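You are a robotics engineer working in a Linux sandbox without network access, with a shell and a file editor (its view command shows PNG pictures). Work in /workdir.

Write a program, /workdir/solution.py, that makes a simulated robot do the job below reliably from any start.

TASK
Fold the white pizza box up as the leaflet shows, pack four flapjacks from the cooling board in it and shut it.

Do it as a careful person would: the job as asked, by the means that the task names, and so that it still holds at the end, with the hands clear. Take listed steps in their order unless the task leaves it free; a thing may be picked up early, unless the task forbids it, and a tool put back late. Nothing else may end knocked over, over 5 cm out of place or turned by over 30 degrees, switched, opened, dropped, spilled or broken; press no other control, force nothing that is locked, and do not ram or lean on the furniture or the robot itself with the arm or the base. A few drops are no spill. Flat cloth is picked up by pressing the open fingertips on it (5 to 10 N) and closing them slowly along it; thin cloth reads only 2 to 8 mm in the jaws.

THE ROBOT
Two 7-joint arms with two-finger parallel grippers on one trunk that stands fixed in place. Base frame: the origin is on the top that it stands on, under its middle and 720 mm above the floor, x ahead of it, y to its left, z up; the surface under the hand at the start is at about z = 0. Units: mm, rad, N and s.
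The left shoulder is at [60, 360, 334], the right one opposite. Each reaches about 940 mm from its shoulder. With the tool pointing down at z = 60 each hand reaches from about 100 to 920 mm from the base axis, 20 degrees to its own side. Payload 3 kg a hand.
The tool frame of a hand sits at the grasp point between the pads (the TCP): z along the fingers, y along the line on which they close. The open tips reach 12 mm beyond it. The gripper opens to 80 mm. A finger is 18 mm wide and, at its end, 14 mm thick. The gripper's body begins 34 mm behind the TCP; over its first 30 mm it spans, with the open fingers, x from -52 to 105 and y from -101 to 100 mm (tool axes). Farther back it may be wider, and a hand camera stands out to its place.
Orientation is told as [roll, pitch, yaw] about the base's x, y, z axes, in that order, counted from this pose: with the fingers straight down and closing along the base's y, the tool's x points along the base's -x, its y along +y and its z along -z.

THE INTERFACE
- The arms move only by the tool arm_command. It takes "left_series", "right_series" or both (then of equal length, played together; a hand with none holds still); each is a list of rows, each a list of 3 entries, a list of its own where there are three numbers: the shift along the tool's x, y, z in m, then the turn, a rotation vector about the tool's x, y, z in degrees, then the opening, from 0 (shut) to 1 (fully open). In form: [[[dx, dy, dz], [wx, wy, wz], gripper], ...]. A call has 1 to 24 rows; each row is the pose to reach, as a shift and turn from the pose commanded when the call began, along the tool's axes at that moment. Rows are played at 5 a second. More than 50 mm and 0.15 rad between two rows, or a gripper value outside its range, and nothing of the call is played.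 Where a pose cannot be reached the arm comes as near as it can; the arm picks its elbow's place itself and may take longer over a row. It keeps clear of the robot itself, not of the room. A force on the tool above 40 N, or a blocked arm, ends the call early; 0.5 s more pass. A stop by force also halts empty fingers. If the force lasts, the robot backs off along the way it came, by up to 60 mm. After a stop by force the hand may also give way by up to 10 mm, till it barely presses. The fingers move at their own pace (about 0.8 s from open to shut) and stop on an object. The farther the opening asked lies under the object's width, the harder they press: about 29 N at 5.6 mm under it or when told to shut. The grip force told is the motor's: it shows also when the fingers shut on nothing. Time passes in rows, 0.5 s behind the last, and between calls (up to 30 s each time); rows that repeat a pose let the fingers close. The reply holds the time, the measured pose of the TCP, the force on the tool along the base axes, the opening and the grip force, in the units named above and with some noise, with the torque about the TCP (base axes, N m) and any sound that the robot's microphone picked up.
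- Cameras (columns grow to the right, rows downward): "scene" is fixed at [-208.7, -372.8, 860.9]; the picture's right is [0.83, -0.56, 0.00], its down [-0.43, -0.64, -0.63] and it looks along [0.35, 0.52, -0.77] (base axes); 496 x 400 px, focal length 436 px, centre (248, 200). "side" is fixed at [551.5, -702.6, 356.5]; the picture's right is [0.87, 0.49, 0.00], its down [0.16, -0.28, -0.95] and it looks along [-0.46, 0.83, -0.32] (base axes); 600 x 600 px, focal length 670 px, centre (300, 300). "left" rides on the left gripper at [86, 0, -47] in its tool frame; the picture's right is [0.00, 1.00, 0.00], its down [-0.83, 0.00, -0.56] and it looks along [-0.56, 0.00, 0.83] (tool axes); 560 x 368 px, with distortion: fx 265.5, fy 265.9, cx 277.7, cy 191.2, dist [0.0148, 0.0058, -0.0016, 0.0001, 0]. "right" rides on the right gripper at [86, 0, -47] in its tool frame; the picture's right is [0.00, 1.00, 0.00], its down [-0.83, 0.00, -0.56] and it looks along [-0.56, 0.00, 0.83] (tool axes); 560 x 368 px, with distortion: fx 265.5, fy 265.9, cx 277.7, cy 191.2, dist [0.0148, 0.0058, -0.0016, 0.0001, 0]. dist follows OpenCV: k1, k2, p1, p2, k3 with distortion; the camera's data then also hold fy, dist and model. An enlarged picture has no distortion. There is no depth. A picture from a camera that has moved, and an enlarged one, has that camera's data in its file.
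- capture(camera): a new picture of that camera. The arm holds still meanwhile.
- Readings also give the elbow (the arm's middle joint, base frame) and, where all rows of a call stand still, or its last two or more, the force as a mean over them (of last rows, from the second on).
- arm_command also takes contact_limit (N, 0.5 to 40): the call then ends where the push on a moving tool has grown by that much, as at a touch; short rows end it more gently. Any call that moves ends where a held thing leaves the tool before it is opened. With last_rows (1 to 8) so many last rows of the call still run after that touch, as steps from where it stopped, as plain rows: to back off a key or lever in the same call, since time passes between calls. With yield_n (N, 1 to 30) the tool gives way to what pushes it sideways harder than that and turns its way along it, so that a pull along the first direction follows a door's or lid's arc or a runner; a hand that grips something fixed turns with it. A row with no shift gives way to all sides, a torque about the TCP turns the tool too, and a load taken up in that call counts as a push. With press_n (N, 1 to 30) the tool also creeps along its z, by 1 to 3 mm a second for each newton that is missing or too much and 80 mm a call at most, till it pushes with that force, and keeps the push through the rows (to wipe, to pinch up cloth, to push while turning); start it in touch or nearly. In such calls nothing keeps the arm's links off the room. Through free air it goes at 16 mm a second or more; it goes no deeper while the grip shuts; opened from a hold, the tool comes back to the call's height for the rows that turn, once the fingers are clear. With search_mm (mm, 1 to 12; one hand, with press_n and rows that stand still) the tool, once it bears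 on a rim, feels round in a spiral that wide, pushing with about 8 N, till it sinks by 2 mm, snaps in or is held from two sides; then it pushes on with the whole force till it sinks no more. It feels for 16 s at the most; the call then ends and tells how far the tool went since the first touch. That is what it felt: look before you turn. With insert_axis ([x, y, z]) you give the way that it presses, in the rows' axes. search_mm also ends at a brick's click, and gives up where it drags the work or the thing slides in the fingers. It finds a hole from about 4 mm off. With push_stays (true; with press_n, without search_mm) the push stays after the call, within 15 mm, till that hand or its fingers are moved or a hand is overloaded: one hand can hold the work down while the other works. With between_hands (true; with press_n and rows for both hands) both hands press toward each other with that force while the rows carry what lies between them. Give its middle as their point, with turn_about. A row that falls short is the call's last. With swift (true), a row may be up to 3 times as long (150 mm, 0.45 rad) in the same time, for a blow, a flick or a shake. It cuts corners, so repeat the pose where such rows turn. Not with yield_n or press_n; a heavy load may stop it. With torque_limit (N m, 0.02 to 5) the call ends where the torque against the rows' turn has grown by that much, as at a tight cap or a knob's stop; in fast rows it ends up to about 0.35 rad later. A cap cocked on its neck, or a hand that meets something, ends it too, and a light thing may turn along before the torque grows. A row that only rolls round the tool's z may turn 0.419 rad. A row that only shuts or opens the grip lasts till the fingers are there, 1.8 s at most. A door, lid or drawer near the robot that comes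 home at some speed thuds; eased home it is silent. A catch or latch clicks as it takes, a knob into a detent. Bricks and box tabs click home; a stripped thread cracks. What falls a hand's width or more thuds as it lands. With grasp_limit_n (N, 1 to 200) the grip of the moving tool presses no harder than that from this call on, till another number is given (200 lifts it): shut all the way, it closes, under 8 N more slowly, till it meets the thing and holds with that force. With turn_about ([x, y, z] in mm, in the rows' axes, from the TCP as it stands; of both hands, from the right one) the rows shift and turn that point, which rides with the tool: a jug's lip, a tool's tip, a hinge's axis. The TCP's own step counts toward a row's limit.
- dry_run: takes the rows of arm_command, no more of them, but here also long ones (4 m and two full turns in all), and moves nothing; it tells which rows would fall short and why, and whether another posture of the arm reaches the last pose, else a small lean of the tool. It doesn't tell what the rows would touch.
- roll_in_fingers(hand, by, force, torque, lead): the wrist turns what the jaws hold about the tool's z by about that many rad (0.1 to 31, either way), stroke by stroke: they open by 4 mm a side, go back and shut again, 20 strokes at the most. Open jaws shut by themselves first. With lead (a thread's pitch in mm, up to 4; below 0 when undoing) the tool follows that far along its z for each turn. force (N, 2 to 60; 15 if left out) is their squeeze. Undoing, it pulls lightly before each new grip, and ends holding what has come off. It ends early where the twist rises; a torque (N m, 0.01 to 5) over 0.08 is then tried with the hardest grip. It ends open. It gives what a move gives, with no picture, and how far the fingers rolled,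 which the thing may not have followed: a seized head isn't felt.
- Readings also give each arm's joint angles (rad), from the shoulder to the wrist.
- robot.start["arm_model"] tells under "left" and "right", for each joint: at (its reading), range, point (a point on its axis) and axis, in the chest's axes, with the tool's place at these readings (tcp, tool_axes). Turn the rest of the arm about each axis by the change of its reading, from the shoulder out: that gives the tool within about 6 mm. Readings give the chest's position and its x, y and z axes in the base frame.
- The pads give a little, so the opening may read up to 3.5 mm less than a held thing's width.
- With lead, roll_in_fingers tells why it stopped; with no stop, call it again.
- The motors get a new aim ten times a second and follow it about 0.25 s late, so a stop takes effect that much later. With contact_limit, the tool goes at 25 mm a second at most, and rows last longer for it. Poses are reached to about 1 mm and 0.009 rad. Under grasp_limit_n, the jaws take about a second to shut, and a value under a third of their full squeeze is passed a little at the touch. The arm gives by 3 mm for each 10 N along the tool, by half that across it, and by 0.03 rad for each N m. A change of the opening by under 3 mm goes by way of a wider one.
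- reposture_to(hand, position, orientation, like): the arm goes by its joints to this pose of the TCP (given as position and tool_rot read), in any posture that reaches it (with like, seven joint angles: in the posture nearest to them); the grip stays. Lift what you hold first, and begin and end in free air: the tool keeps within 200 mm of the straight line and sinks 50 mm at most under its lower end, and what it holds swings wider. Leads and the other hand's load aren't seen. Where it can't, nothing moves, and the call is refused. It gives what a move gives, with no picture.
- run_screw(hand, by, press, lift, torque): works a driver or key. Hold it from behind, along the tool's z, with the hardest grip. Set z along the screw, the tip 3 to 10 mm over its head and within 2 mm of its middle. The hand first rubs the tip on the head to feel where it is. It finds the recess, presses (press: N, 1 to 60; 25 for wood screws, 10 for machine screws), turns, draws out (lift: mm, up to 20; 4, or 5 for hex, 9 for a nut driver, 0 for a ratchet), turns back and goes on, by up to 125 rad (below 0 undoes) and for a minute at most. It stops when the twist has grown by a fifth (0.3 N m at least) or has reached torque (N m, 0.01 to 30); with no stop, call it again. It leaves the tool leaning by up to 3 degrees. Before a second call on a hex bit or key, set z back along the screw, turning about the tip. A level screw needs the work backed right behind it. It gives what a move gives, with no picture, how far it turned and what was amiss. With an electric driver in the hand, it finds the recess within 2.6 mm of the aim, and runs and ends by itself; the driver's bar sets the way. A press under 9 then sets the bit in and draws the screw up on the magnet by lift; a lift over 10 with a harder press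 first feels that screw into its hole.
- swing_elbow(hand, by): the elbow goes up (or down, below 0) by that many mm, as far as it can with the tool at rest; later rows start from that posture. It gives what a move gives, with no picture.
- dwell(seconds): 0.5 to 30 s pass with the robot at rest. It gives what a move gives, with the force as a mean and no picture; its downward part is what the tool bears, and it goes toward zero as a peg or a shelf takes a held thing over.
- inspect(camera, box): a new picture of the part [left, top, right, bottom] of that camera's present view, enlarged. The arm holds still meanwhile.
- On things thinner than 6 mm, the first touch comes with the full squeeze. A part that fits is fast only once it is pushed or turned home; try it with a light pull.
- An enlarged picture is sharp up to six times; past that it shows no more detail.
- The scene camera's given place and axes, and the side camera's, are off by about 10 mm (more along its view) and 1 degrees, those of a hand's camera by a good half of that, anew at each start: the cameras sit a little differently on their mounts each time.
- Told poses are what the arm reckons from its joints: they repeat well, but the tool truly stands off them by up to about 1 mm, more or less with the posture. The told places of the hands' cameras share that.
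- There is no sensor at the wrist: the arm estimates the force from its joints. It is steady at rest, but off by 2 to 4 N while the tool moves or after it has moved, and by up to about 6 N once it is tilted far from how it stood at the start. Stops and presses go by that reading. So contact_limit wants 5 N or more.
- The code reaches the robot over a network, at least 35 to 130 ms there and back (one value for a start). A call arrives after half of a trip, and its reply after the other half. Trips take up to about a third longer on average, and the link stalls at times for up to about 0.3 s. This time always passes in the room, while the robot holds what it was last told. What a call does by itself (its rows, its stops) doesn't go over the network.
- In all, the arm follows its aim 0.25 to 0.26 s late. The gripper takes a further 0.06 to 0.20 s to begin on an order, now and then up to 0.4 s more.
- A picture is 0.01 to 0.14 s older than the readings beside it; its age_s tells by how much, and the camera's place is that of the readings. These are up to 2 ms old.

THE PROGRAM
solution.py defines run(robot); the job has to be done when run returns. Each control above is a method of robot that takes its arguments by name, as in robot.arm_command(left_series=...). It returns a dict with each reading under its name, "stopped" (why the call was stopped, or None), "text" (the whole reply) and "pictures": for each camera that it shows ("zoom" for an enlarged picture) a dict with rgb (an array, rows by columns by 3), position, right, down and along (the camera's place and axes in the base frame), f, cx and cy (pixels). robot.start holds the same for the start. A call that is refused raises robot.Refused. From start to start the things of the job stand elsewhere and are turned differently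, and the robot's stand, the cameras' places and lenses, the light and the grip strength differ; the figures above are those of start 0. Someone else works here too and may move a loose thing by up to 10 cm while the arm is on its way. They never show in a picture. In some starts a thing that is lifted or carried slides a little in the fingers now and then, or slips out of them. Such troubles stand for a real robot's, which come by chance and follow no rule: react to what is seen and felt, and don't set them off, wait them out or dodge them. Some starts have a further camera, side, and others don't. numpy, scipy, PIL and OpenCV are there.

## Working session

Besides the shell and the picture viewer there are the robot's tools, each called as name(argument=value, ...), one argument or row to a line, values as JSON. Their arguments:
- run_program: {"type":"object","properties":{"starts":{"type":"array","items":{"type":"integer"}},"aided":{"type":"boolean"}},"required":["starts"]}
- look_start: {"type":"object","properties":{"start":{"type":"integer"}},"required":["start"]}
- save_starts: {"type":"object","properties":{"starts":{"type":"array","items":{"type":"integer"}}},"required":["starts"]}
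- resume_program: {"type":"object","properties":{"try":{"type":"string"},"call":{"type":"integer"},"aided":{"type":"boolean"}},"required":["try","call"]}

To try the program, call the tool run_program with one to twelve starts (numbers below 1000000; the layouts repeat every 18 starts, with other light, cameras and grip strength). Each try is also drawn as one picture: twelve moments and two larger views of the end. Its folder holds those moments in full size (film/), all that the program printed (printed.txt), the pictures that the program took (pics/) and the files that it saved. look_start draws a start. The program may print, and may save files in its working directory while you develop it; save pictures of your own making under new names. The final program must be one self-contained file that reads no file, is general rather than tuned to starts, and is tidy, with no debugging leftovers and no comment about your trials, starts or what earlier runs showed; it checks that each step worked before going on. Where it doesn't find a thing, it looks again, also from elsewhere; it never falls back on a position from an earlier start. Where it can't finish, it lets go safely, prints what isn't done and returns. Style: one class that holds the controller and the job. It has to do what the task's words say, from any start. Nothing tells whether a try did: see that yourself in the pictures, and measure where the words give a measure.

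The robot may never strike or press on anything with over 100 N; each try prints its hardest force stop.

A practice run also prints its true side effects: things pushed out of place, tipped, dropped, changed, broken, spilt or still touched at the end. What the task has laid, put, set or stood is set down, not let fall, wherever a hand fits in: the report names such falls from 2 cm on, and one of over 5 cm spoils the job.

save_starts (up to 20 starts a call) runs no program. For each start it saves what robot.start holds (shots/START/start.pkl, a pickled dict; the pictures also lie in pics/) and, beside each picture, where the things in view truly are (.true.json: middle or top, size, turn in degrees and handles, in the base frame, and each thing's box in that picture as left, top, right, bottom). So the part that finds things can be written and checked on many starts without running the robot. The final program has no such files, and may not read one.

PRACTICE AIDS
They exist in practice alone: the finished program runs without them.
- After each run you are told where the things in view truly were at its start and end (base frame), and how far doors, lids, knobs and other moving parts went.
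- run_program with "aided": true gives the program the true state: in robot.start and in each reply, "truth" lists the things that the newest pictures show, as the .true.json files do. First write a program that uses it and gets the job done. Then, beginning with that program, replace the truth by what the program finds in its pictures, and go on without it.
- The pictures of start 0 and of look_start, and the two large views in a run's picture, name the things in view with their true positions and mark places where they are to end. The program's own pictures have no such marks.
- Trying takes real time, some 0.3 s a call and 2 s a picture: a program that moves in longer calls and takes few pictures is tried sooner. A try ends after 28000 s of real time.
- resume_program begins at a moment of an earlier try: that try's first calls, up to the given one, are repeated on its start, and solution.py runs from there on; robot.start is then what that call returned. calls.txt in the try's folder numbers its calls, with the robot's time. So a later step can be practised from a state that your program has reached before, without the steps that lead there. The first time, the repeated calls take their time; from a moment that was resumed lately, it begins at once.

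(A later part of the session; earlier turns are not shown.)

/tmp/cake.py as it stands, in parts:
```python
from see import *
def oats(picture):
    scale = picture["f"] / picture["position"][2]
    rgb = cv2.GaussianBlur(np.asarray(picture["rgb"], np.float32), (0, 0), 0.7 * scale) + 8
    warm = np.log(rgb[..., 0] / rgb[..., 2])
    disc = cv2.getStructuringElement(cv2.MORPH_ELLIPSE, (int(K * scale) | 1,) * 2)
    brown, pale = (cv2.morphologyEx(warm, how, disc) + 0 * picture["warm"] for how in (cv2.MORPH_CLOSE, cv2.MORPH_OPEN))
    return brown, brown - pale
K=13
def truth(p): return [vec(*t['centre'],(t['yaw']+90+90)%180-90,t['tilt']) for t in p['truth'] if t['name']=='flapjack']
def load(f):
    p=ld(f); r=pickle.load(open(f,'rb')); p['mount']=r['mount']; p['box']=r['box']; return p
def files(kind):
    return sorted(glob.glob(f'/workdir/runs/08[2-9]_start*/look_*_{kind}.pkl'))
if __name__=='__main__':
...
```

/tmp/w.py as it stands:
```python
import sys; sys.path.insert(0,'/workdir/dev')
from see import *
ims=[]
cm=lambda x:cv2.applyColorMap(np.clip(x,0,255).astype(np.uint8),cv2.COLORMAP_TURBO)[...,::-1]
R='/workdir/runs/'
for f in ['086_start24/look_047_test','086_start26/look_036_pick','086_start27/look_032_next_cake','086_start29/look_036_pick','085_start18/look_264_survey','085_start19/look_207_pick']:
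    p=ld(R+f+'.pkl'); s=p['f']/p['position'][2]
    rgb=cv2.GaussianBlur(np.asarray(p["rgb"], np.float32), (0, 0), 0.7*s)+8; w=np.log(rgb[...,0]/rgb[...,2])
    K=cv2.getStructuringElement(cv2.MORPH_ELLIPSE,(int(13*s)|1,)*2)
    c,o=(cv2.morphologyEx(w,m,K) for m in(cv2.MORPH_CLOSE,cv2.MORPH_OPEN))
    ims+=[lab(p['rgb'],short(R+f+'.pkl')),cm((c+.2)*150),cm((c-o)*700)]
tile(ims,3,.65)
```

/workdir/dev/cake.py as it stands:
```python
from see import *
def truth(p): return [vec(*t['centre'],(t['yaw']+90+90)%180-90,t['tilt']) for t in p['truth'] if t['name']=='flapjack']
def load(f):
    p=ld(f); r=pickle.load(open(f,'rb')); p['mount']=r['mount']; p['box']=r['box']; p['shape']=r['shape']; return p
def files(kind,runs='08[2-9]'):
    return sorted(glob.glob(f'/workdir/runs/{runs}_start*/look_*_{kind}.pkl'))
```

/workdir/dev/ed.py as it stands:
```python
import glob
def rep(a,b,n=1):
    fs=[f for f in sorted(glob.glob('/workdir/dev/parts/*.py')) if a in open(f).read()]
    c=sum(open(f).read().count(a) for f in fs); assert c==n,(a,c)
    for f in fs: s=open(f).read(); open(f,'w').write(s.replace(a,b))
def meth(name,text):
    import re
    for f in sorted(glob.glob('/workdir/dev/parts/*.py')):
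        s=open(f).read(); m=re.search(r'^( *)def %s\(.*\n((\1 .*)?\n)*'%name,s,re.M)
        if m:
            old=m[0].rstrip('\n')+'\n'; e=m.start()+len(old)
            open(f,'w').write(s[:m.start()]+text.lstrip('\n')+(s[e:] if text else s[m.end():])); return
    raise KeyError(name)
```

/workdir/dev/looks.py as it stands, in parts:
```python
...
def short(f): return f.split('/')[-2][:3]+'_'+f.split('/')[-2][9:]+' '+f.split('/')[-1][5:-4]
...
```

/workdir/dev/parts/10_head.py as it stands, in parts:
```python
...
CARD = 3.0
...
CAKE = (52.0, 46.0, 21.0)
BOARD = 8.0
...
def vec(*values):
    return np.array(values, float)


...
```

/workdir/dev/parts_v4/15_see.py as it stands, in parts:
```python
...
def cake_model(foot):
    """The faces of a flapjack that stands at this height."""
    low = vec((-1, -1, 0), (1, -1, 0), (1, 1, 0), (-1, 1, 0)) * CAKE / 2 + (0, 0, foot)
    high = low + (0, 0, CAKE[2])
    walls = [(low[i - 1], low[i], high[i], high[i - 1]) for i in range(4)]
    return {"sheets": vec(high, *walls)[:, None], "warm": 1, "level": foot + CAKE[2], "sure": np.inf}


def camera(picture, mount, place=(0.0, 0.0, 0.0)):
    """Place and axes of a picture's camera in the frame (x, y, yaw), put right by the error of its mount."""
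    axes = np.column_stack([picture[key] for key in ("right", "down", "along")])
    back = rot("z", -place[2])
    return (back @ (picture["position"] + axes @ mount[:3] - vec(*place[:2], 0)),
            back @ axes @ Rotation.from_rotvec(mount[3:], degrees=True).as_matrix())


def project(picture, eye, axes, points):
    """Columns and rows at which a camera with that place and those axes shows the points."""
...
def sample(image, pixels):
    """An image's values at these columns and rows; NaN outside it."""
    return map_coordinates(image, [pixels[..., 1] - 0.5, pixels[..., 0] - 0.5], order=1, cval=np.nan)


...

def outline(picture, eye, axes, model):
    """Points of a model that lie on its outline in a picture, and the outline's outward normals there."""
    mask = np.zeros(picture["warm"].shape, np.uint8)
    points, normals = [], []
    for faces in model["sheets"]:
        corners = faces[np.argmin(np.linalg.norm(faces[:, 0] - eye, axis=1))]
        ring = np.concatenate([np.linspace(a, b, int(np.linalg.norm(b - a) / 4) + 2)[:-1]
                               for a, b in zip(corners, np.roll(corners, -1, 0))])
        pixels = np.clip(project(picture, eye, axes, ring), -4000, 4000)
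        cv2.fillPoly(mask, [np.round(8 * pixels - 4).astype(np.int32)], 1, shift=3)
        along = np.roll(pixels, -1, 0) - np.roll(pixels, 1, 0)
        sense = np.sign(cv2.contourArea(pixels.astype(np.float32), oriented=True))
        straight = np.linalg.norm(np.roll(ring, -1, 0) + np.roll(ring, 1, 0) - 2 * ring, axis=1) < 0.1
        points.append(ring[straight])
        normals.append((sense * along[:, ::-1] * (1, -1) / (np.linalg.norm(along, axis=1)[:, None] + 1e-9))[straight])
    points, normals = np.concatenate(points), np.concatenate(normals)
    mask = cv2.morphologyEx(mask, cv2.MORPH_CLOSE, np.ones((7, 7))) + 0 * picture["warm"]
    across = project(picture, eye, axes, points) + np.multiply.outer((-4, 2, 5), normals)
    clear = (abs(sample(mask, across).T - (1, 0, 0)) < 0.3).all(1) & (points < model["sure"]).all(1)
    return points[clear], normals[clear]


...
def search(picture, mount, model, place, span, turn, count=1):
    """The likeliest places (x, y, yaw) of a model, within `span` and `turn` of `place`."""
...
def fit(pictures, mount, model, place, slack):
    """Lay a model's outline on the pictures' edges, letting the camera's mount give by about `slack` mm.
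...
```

```bash
cd /workdir/dev; cat > /tmp/e.py <<'E'
from ed import *
rep('''def outline(picture''','''def oats(picture):
    """A picture's warmth with the pale oats filled in, and how speckled its warm parts are; wood is only streaked."""
    scale = picture["f"] / picture["position"][2]
    rgb = np.log(cv2.GaussianBlur(np.asarray(picture["rgb"], np.float32), (0, 0), 0.8 * scale) + 8)
    disc = cv2.getStructuringElement(cv2.MORPH_ELLIPSE, (int(11 * scale) | 1,) * 2)
    brown = cv2.morphologyEx(rgb[..., 0] - rgb[..., 2], cv2.MORPH_CLOSE, disc) + 0 * picture["warm"]
    down, right = np.gradient(cv2.GaussianBlur(rgb[..., 1], (0, 0), 0.6 * scale) * scale)
    a, b, c = (cv2.GaussianBlur(product, (0, 0), 3 * scale) for product in (right * right, right * down, down * down))
    speckle = np.sqrt(np.maximum(0, (a + c) / 2 - np.hypot((a - c) / 2, b)))
    return brown, speckle * (picture["warm"] > np.nanpercentile(picture["warm"], (3, 85)).mean())


def outline(picture''')
E
PYTHONPATH=. python3 /tmp/e.py
cat > /tmp/v.py <<'E'
import sys,time; sys.path.insert(0,'/workdir/dev')
from cake import *
def find_cakes(picture, mount, near, span, foot=None):
    brown, speckle = oats(picture)
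    model = cake_model(foot or BOARD)
    top = np.stack(np.meshgrid(*[np.arange(-15, 16, 3)] * 2, model["level"]), -1)
    places = [place for place in search({**picture, "warm": brown + 15 * np.minimum(speckle, 0.03)}, mount, model, (*near[:2], 0), span, 45, 8)
              if np.percentile(np.nan_to_num(sample(speckle, project(picture, *camera(picture, mount, place), top))), 25) > 0.016]
    cakes = []
    for place in places:
        alone = {**picture, "warm": brown.copy()}
        for other in places:
            if other is not place:
                pixels = project(picture, *camera(picture, mount, other), model["sheets"].reshape(-1, 3) * (1.2, 1.2, 1))
                cv2.fillConvexPoly(alone["warm"], cv2.convexHull(pixels.astype(np.int32)), np.nan)
        view=camera(picture, mount, place)
        points, normals = outline(alone, *view, model)
        around = sample(picture["warm"], project(picture, *view, points) + 7 * picture["f"] / picture["position"][2] * normals)
        own=np.nanmedian(sample(picture["warm"], project(picture, *view, top)))
        pale=np.mean(around<own-0.45) if len(around) else 0
        level = foot or np.interp(pale, (0.05, 0.4), (0, BOARD))
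        fitted, _, share = max((fit([alone], mount, cake_model(level), place + (0, 0, turn), 0.2) for turn in (0, 90)), key=lambda result: result[2])
        cakes.append(vec(*fitted[:2], level, (fitted[2] + 90) % 180 - 90, share*100, pale*100, *(100*(own-np.nanpercentile(around,(10,50)))), 1000*np.percentile(np.nan_to_num(sample(speckle, project(picture, *view, top))), 25)))
    return cakes
def one(f):
    p=load(f); kind=f.split('_')[-1][:-4]
    if not p['truth'] or p['shape'].get('back',0)>30 or (kind=='survey' and 'flap' not in p['shape']): return []
    T=truth(p); r=pickle.load(open(f,'rb'))
    if kind=='survey': near,span,foot=p['box'],60,CARD
    elif kind=='cake': near,span,foot=(170,130),170,None
    else: near,span,foot=vec(*p['position'])+125*(vec(*p['along'])+.18*vec(*p['down'])),75,None
    C=find_cakes(p,p['mount'],near,span,foot); o=[]
    for c in C:
        t=min(T,key=lambda t:np.linalg.norm(t[:2]-c[:2])) if T else vec(0,0,0,0,0); e=vec(*(c[:2]-t[:2]),c[2]-(t[2]-10.5),(c[3]-t[3]+90)%180-90)
        o.append((kind,short(f),'ok' if np.linalg.norm(e[:2])<20 else 'FALSE',c,e))
    for t in T:
        if np.abs(t[:2]-near[:2]).max()<span and not any(np.linalg.norm(t[:2]-c[:2])<20 for c in C): o.append((kind,short(f),'MISS',t,t))
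    return o
from multiprocessing import Pool
for kind in('next_cake','pick','survey'):
    t0=time.time(); O=sum(Pool(4).map(one,files(kind)),[]); E=np.array([o[4] for o in O if o[2]=='ok'])
    print(kind,len(E),'mean',E.mean(0),'sd',E.std(0),round(time.time()-t0), 'median',np.median([o[3] for o in O if o[2]=='ok'],0)[4:])
    for o in O:
        if o[2]!='ok' or (np.abs(o[4])>(3,3,3,5)).any() or o[3][4]<55: print('  ',o[1][:10],*o[2:])
E
nproc; python3 /tmp/v.py 2>&1 | grep -v Warn
```

```text
2
next_cake 77 mean [-0.8  1.2 -2.2  0.3] sd [1.6 2.  3.1 0.7] 4 median [90.3 73.8 50.5 48.  30.1]
   085_18 184 MISS [ 98. 226.  19.   6.   0.] [ 98. 226.  19.   6.   0.]
   085_18 205 MISS [ 98. 226.  19.   6.   0.] [ 98. 226.  19.   6.   0.]
   085_18 226 MISS [ 98. 226.  19.   6.   0.] [ 98. 226.  19.   6.   0.]
   085_18 246 MISS [ 98. 226.  19.   6.   0.] [ 98. 226.  19.   6.   0.]
   085_19 171 ok [ 95.4 136.9   0.    3.3  93.4   4.3  44.6  42.4  26.1] [-2.6  2.9 -8.5  0.3]
   085_19 171 MISS [ 98. 226.  19.   6.   0.] [ 98. 226.  19.   6.   0.]
   085_19 182 MISS [ 98. 226.  19.   6.   0.] [ 98. 226.  19.   6.   0.]
   085_19 203 ok [ 96.6 136.    1.9   3.   90.8  13.3  45.5  43.7  26. ] [-1.4  2.  -6.6  0. ]
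   085_19 203 MISS [ 98. 226.  19.   6.   0.] [ 98. 226.  19.   6.   0.]
   085_19 215 MISS [ 98. 226.  19.   6.   0.] [ 98. 226.  19.   6.   0.]
   085_19 227 MISS [ 98. 226.  19.   6.   0.] [ 98. 226.  19.   6.   0.]
   085_22 182 ok [ 94.3 138.1   0.    3.1  93.6   0.   40.3  39.3  30.6] [-3.7  4.1 -8.5  0.1]
   085_22 182 ok [ 94.7 231.5   1.9   6.3  90.6  13.3  45.1  41.9  29.1] [-3.3  5.5 -6.6  0.3]
   085_22 203 ok [ 94.3 138.6   0.    3.1  93.6   0.   38.7  37.9  30.7] [-3.7  4.6 -8.5  0.1]
   085_22 203 ok [ 96.2 229.1   5.4   6.3  90.6  28.6  45.6  43.1  31.2] [-1.8  3.1 -3.1  0.3]
   085_22 224 ok [ 95.1 138.2   0.    3.2  93.6   0.   40.8  39.6  30.1] [-2.9  4.2 -8.5  0.2]
   085_22 224 ok [ 94.5 233.7   0.    6.   85.2   5.2  44.9  42.   30.1] [-3.5  7.7 -8.5 -0. ]
   085_22 244 ok [ 94.1 233.1   0.1   6.2  88.8   5.3  44.8  41.4  27.4] [-3.9  7.1 -8.4  0.2]
   085_24 169 MISS [ 98. 226.  19.   6.   0.] [ 98. 226.  19.   6.   0.]
   085_24 190 MISS [ 98. 226.  19.   6.   0.] [ 98. 226.  19.   6.   0.]
   085_24 211 MISS [ 98. 226.  19.   6.   0.] [ 98. 226.  19.   6.   0.]
   085_24 231 MISS [ 98. 226.  19.   6.   0.] [ 98. 226.  19.   6.   0.]
   085_25 169 ok [ 94.3 137.5   0.    3.4  93.5   2.2  44.2  42.8  25.8] [-3.7  3.5 -8.5  0.4]
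   085_25 169 ok [ 94.9 230.9   1.9   6.2  84.6  13.5  45.1  44.   25.4] [-3.1  4.9 -6.6  0.2]
   085_25 190 ok [ 94.1 137.5   0.    3.4  93.5   0.   43.6  42.1  26.3] [-3.9  3.5 -8.5  0.4]
   085_25 190 ok [ 95.2 230.    3.2   6.5  89.3  18.9  45.4  43.7  24.6] [-2.8  4.  -5.3  0.5]
   085_25 211 ok [ 94.2 137.7   0.    3.3  93.5   0.   43.8  42.6  26.4] [-3.8  3.7 -8.5  0.3]
   085_25 222 ok [ 95.6 228.6   4.5   6.5  85.6  24.6  45.9  44.1  24. ] [-2.4  2.6 -4.   0.5]
   085_25 242 ok [ 94.1 231.6   1.    6.5  89.3   9.5  44.9  43.9  25.3] [-3.9  5.6 -7.5  0.5]
   086_24 017 MISS [ 98. 226.  19.   6.   0.] [ 98. 226.  19.   6.   0.]
   086_24 031 MISS [ 98. 226.  19.   6.   0.] [ 98. 226.  19.   6.   0.]
   086_24 045 MISS [ 98. 226.  19.   6.   0.] [ 98. 226.  19.   6.   0.]
   086_27 017 ok [ 95.3 137.2   0.8   2.8  91.2   8.7  44.9  43.8  27.2] [-2.7  3.2 -7.7 -0.2]
   086_27 032 ok [212.   68.2   4.2   4.5  52.9  23.5  50.4  19.6  27.7] [ 1.  -0.8 -1.3 -3.5]
   086_29 018 ok [ 94.  137.6   0.    3.2  92.5   2.2  44.5  43.3  28.7] [-4.   3.6 -8.5  0.2]
   086_29 018 MISS [ 98. 226.  19.   6.   0.] [ 98. 226.  19.   6.   0.]
   086_29 032 ok [ 94.9 137.3   0.    3.   92.5   0.   44.4  43.1  28.2] [-3.1  3.3 -8.5  0. ]
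   086_29 032 ok [298.2  41.9   0.8  40.   53.8   8.7  39.9  21.3  24.7] [-1.8  1.9  0.3 -0. ]
   086_29 032 MISS [ 98. 226.  19.   6.   0.] [ 98. 226.  19.   6.   0.]
pick 49 mean [  0.    0.9  -1.1 -10.6] sd [ 2.4  4.   2.1 45.1] 4 median [69.5 69.2 57.7 50.8 36.5]
   085_18 188 ok [203.8 219.3   8.  -89.2  72.   57.1  51.3  49.2  44.4] [  1.8  -6.7  -0.5 -88.2]
   085_18 188 FALSE [126.8 138.5   8.    4.7   0.1  62.3  57.5  54.1  24.1] [28.8  4.5 -0.5  1.7]
   085_18 209 FALSE [121.9 230.6   8.    5.1   7.6  42.5  56.8  46.7  33.7] [23.9  4.6 -0.5 -0.9]
   085_18 209 FALSE [248.1 303.3   0.  -74.9   0.2   0.    7.    2.8  21.9] [ 46.1  77.3  -8.5 -73.9]
   085_18 250 FALSE [148.4 273.8   6.7  71.8  22.3  34.4  52.7  34.8  16.7] [50.4 47.8 -1.8 65.8]
   085_19 175 ok [173.  151.5   8.    3.2  45.3 100.   58.2  52.   35.4] [11.  -5.5 -0.5  1.2]
   085_19 207 ok [ 93.4 139.7   0.    3.5  47.6   2.7  44.2  42.   28.6] [-4.6  5.7 -8.5  0.5]
   085_19 207 MISS [ 98. 226.  19.   6.   0.] [ 98. 226.  19.   6.   0.]
   085_19 219 ok [158.8 159.6   8.    2.2  46.7  94.9  57.   49.9  31.7] [ 0.8  0.6 -0.5  0.2]
   085_19 219 ok [ 95.4 138.7   0.    3.1  71.9   0.   42.9  41.6  28.7] [-3.6  4.7 -7.5  0.1]
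   085_19 219 MISS [ 98. 226.  19.   6.   0.] [ 98. 226.  19.   6.   0.]
   085_19 231 ok [ 95.1 138.8   0.    3.1  87.2   0.   43.6  41.5  28.4] [-3.9  4.8 -7.5  0.1]
   085_19 231 MISS [ 98. 226.  19.   6.   0.] [ 98. 226.  19.   6.   0.]
   085_22 186 ok [202.  219.7   8.   89.6  81.1  54.4  53.1  50.8  46.4] [  0.   -6.3  -0.5 -89.4]
   085_22 207 FALSE [149.  222.    4.8  19.9   4.8  26.2  49.7  34.4  31.4] [51.  -4.  -3.7 13.9]
   085_22 228 ok [ 97.8 135.4   8.    3.8  52.5  82.3  54.1  48.8  32.1] [-0.2  1.4 -0.5  0.8]
   085_22 248 ok [ 98.8 220.2   8.  -82.3  64.1  70.8  64.3  55.9  34.9] [  0.8  -5.8  -0.5 -88.3]
   085_22 248 FALSE [105.3 187.6   8.   15.    0.  100.   52.5  51.4  24.4] [  7.3 -38.4  -0.5   9. ]
   085_22 248 FALSE [ 37.7 216.1   0.  -11.    2.4   0.   35.6  17.6  17.1] [-60.3  -9.9  -8.5 -17. ]
   085_24 173 ok [201.7 234.8   8.  -86.1  71.4  75.   50.1  49.   40.7] [ -0.3   8.8  -0.5 -85.1]
   085_24 194 ok [202.2 226.6   8.   -0.9  52.7  64.4  67.4  64.2  39. ] [ 0.2  0.6 -0.5  0.1]
   085_24 194 FALSE [126.1 228.9   8.   33.    1.8  65.4  49.   46.3  26.6] [28.1  2.9 -0.5 27. ]
   085_24 215 ok [ 97.4 224.9   8.  -84.3  10.4  52.7  48.1  46.5  40.8] [-0.6 -1.1 -0.5 89.7]
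   085_24 235 ok [ 98.  227.3   8.    6.   30.2  67.   67.3  48.6  34.1] [-0.   1.3 -0.5  0. ]
   085_25 173 ok [201.1 219.7   8.   88.7  42.5  50.6  51.1  49.   41.8] [-0.9 -6.3 -0.5 89.7]
   085_25 173 FALSE [113.8 146.4   0.  -82.2   9.    0.   41.2  39.7  22.6] [ 15.8  12.4  -8.5 -85.2]
   085_25 194 ok [106.1 229.7   5.2 -56.    8.7  27.6  47.6  35.5  27.8] [  8.1   3.7  -3.3 -62. ]
   085_25 215 ok [146.6 155.1   8.    4.8  73.5  96.   57.7  55.4  34.5] [-4.4  0.1 -0.5 -0.2]
   085_25 215 ok [ 97.  218.9   8.  -82.   76.4  62.7  62.7  56.8  37.8] [ -1.   -7.1  -0.5 -88. ]
   085_25 215 FALSE [102.5 181.7   8.   15.    0.  100.   58.1  57.7  21.8] [  4.5 -44.3  -0.5   9. ]
   085_25 246 ok [ 97.3 219.9   8.  -81.4  50.6  61.5  62.4  48.8  33.9] [ -0.7  -6.1  -0.5 -87.4]
   086_24 021 ok [201.1 235.1   8.  -86.   71.4  75.   49.8  48.9  41.9] [ -0.9   9.1  -0.5 -85. ]
   086_24 035 ok [201.6 226.5   8.   -0.8  52.6  64.4  66.2  63.7  40.1] [-0.4  0.5 -0.5  0.2]
   086_24 035 FALSE [125.3 228.9   8.   32.9   1.8  67.3  50.1  47.3  26. ] [27.3  2.9 -0.5 26.9]
   086_26 022 ok [202.2 229.2   8.   -0.3  70.8  45.7  52.8  47.4  44.1] [ 0.2  3.2 -0.5  0.7]
   086_26 022 FALSE [128.9 138.7   6.2  30.5   1.9  32.   45.8  41.5  26.2] [30.9  4.7 -2.3 27.5]
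   086_26 036 ok [301.7  33.3   1.1 -67.9  47.5   9.6  42.6  30.   37.8] [  1.7  -5.7   0.6 -87.9]
   086_27 021 ok [202.1 227.2   8.   -0.9  38.9  54.9  50.7  49.4  43.4] [ 0.1  1.2 -0.5  0.1]
   086_27 021 ok [ 98.1 142.8   0.  -34.6  11.    0.   42.   38.8  18.5] [  0.1   8.8  -8.5 -37.6]
   086_27 036 FALSE [133.8 214.6   5.6  64.5   3.9  29.5  51.4  38.4  29.4] [ 35.8 -11.4  -2.9  58.5]
   086_29 022 ok [201.3 140.4   8.  -85.2  44.3 100.   63.4  56.1  35. ] [-0.7  6.4 -0.5 87.8]
   086_29 022 ok [201.7 234.6   8.  -85.9  73.2  46.3  47.6  46.5  41.1] [ -0.3   8.6  -0.5 -84.9]
   086_29 036 ok [201.2 230.6   8.   86.8  35.3  65.   63.2  56.2  36.3] [-0.8  4.6 -0.5 87.8]
survey 45 mean [-0.5  0.9 -0.5 -9.4] sd [ 0.5  1.6  0.  28.1] 2 median [ 89.9 100.   69.7  66.5  31.6]
   085_18 224 ok [ 296.3 -132.2    3.   -87.8   86.7  100.    79.    71.    33.2] [  0.3   4.8  -0.5 -88.8]
   085_18 244 ok [ 296.1 -132.1    3.   -87.7   87.   100.    78.7   70.    34.1] [  0.1   4.9  -0.5 -88.7]
   085_18 264 ok [ 296.3 -132.1    3.   -88.1   84.9  100.    81.1   69.    33.6] [  0.3   4.9  -0.5 -89.1]
   085_24 209 ok [ 294.9 -131.2    3.   -89.    92.1  100.    72.3   69.4   32.7] [ -1.1   4.8  -0.5 -89. ]
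   085_24 249 ok [ 290.5 -130.7    3.   -88.8   92.2  100.    71.7   68.2   31.8] [ -1.5   6.3  -0.5 -88.8]
```

```bash
cd /workdir/dev; python3 - <<'E'
s=open('/tmp/v.py').read()
a=s.index("        around = sample"); b=s.index("        level = foot")
s=s[:a]+'''        rgb = np.log(cv2.GaussianBlur(np.asarray(picture["rgb"], np.float32), (0, 0), 1.5) + 8); red=rgb[...,0]-rgb[...,1]
        around = sample(red, project(picture, *view, points) + 8 * normals)
        own=np.nanmedian(sample(red, project(picture, *view, top)))
        pale=np.mean(around<own-0.17) if len(around) else 0
'''+s[b:]
s=s[:s.index('from multiprocessing')]
s+='''
O=sum(map(one,files('next_cake')),[]); E=np.array([o[4] for o in O if o[2]=='ok']); C=np.array([o[3] for o in O if o[2]=='ok'])
print(len(E),'mean',E.mean(0),'sd',E.std(0), 'pct',np.percentile(C,(0,5,50,100),0)[:,4:])
for o in O:
    if o[2]=='FALSE' or o[2]=='ok' and ((np.abs(o[4])>(2,2,3,5)).any() or o[3][4]<55): print('  ',o[1][:10],*o[2:])
def patch(p,c,half):
    g=np.stack(np.meshgrid(*[np.arange(-half,half+1.0)]*2,c[2]+CAKE[2]),-1)[:,:,0]
    im=np.log(np.asarray(p['rgb'],np.float32)[...,1]+8)
    s=sample(im,project(p,*camera(p,p['mount'],c[[0,1,3]]),g)); s=np.nan_to_num(s)
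    return cv2.GaussianBlur(s,(0,0),1.2)-cv2.GaussianBlur(s,(0,0),4)
for f in files('pick'):
    g=[x for x in files('next_cake') if x.split('/')[-2]==f.split('/')[-2] and x<f][-1]
    p,q=load(f),load(g); near=vec(*p['position'])+125*(vec(*p['along'])+.18*vec(*p['down']))
    C=find_cakes(q,q['mount'],(170,130),170)
    if not C: continue
    c=min(C,key=lambda c:np.linalg.norm(c[:2]-near[:2]))
    m=cv2.matchTemplate(patch(p,c,26),patch(q,c,18),cv2.TM_CCOEFF_NORMED); i=np.unravel_index(m.argmax(),m.shape)
    t=min(truth(p),key=lambda t:np.linalg.norm(t[:2]-c[:2]))
    print(short(f)[:10],c[:4],'ncc %.2f'%m.max(),np.array(i[::-1])-8,'true-est',t[:2]-c[:2])
'''
open('/tmp/w.py','w').write(s)
E
python3 /tmp/w.py 2>&1 | grep -v Warn
```

```text
77 mean [-0.2  0.4 -0.7  0.4] sd [1.  1.  1.3 0.7] pct [[ 51.4   2.2  10.    4.3  24. ]
 [ 68.2  10.4  17.    6.4  25.4]
 [ 90.3  70.7  19.3  17.9  30.1]
 [ 93.6 100.   22.7  20.8  39.3]]
   085_22 182 ok [ 95.7 136.6   3.3   3.1  93.6  19.6  17.1  16.6  30.6] [-2.3  2.6 -5.2  0.1]
   085_22 203 ok [ 94.3 138.6   0.    3.1  93.6   2.2  16.7  16.2  30.7] [-3.7  4.6 -8.5  0.1]
   085_22 203 ok [ 96.5 228.7   6.    6.4  90.6  31.2  17.4  16.6  31.2] [-1.5  2.7 -2.5  0.4]
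   085_22 224 ok [ 96.4 136.8   3.1   3.2  93.6  18.5  17.1  16.6  30.1] [-1.6  2.8 -5.4  0.2]
   086_26 018 ok [ 98.9 228.2   8.    6.5  84.3  62.9  17.9  17.5  29.3] [ 0.9  2.2 -0.5  0.5]
   086_26 032 ok [299.   41.2   0.7  18.2  72.4   7.9  16.3   6.6  26.4] [-1.   2.2  0.2 -1.8]
   086_27 032 ok [212.   68.2   4.2   4.5  52.9  23.5  19.8   4.5  27.7] [ 1.  -0.8 -1.3 -3.5]
   086_29 032 ok [297.9  41.8   1.3  39.9  51.4  10.9  18.5   7.   24.7] [-2.1  1.8  0.8 -0.1]
085_18 188 [202.5 134.6   8.    7.7] ncc 0.90 [0 0] true-est [-0.5 -0.6]
085_18 209 [202.8 225.8   8.    0.2] ncc 0.85 [0 1] true-est [-0.8  0.2]
085_18 230 [ 98.9 134.9   8.    3.4] ncc 0.92 [0 0] true-est [-0.9 -0.9]
085_19 175 [202.2 133.4   8.    7.5] ncc 0.20 [-4 -4] true-est [-40.2  23.6]
085_19 186 [202.  224.8   8.    0.6] ncc 0.83 [0 1] true-est [0.  1.2]
085_19 207 [159.7 158.3   8.    2.9] ncc 0.85 [0 2] true-est [-1.7  0.7]
085_19 219 [159.4 158.3   8.    2.7] ncc 0.85 [0 1] true-est [-1.4  0.7]
085_19 231 [159.4 158.4   8.    2.6] ncc 0.83 [0 1] true-est [-1.4  0.6]
085_22 186 [200.9 134.2   8.    7.4] ncc 0.89 [0 1] true-est [ 1.1 -0.2]
085_22 207 [200.9 226.    8.    0.2] ncc 0.85 [1 1] true-est [ 1.1 -0. ]
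085_22 228 [ 96.4 136.8   3.1   3.2] ncc 0.88 [2 3] true-est [ 1.6 -2.8]
085_22 248 [ 97.6 226.6   8.    6.3] ncc 0.83 [0 1] true-est [ 0.4 -0.6]
085_24 173 [201.1 134.5   8.    7.6] ncc 0.90 [0 0] true-est [ 0.9 -0.5]
085_24 194 [201.1 225.5   8.   -0.4] ncc 0.92 [1 1] true-est [0.9 0.5]
085_24 215 [ 97.8 134.8   8.    3.6] ncc 0.93 [0 0] true-est [ 0.2 -0.8]
085_25 173 [200.6 134.1   8.    7.2] ncc 0.92 [0 1] true-est [ 1.4 -0.1]
085_25 194 [200.4 225.3   8.    0.1] ncc 0.90 [0 2] true-est [1.6 0.7]
085_25 215 [ 97.6 134.4   8.    3.3] ncc 0.21 [8 7] true-est [53.4 20.6]
085_25 226 [150.  155.1   8.    5. ] ncc 0.89 [0 2] true-est [ 1.  -0.1]
085_25 246 [ 97.1 225.9   8.    6.7] ncc 0.89 [-1  2] true-est [0.9 0.1]
086_24 021 [200.9 134.6   8.    7.4] ncc 0.94 [0 0] true-est [ 1.1 -0.6]
086_24 035 [201.2 225.5   8.    0.2] ncc 0.91 [0 0] true-est [0.8 0.5]
086_26 022 [202.3 135.6   8.    7.3] ncc 0.89 [0 1] true-est [-0.3 -1.6]
086_26 036 [299.   41.2   0.7  18.2] ncc 0.89 [-1  0] true-est [ 1.  -2.2]
086_27 021 [202.1 133.8   8.    7.5] ncc 0.89 [0 1] true-est [-0.1  0.2]
086_27 036 [202.  225.6   8.   -0.1] ncc 0.17 [-8 -8] true-est [-13.  -85.6]
086_29 022 [201.3 133.9   8.    6.9] ncc 0.90 [1 0] true-est [0.7 0.1]
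086_29 036 [202.  225.2   8.   -0.2] ncc 0.88 [0 0] true-est [-0.   0.8]
```

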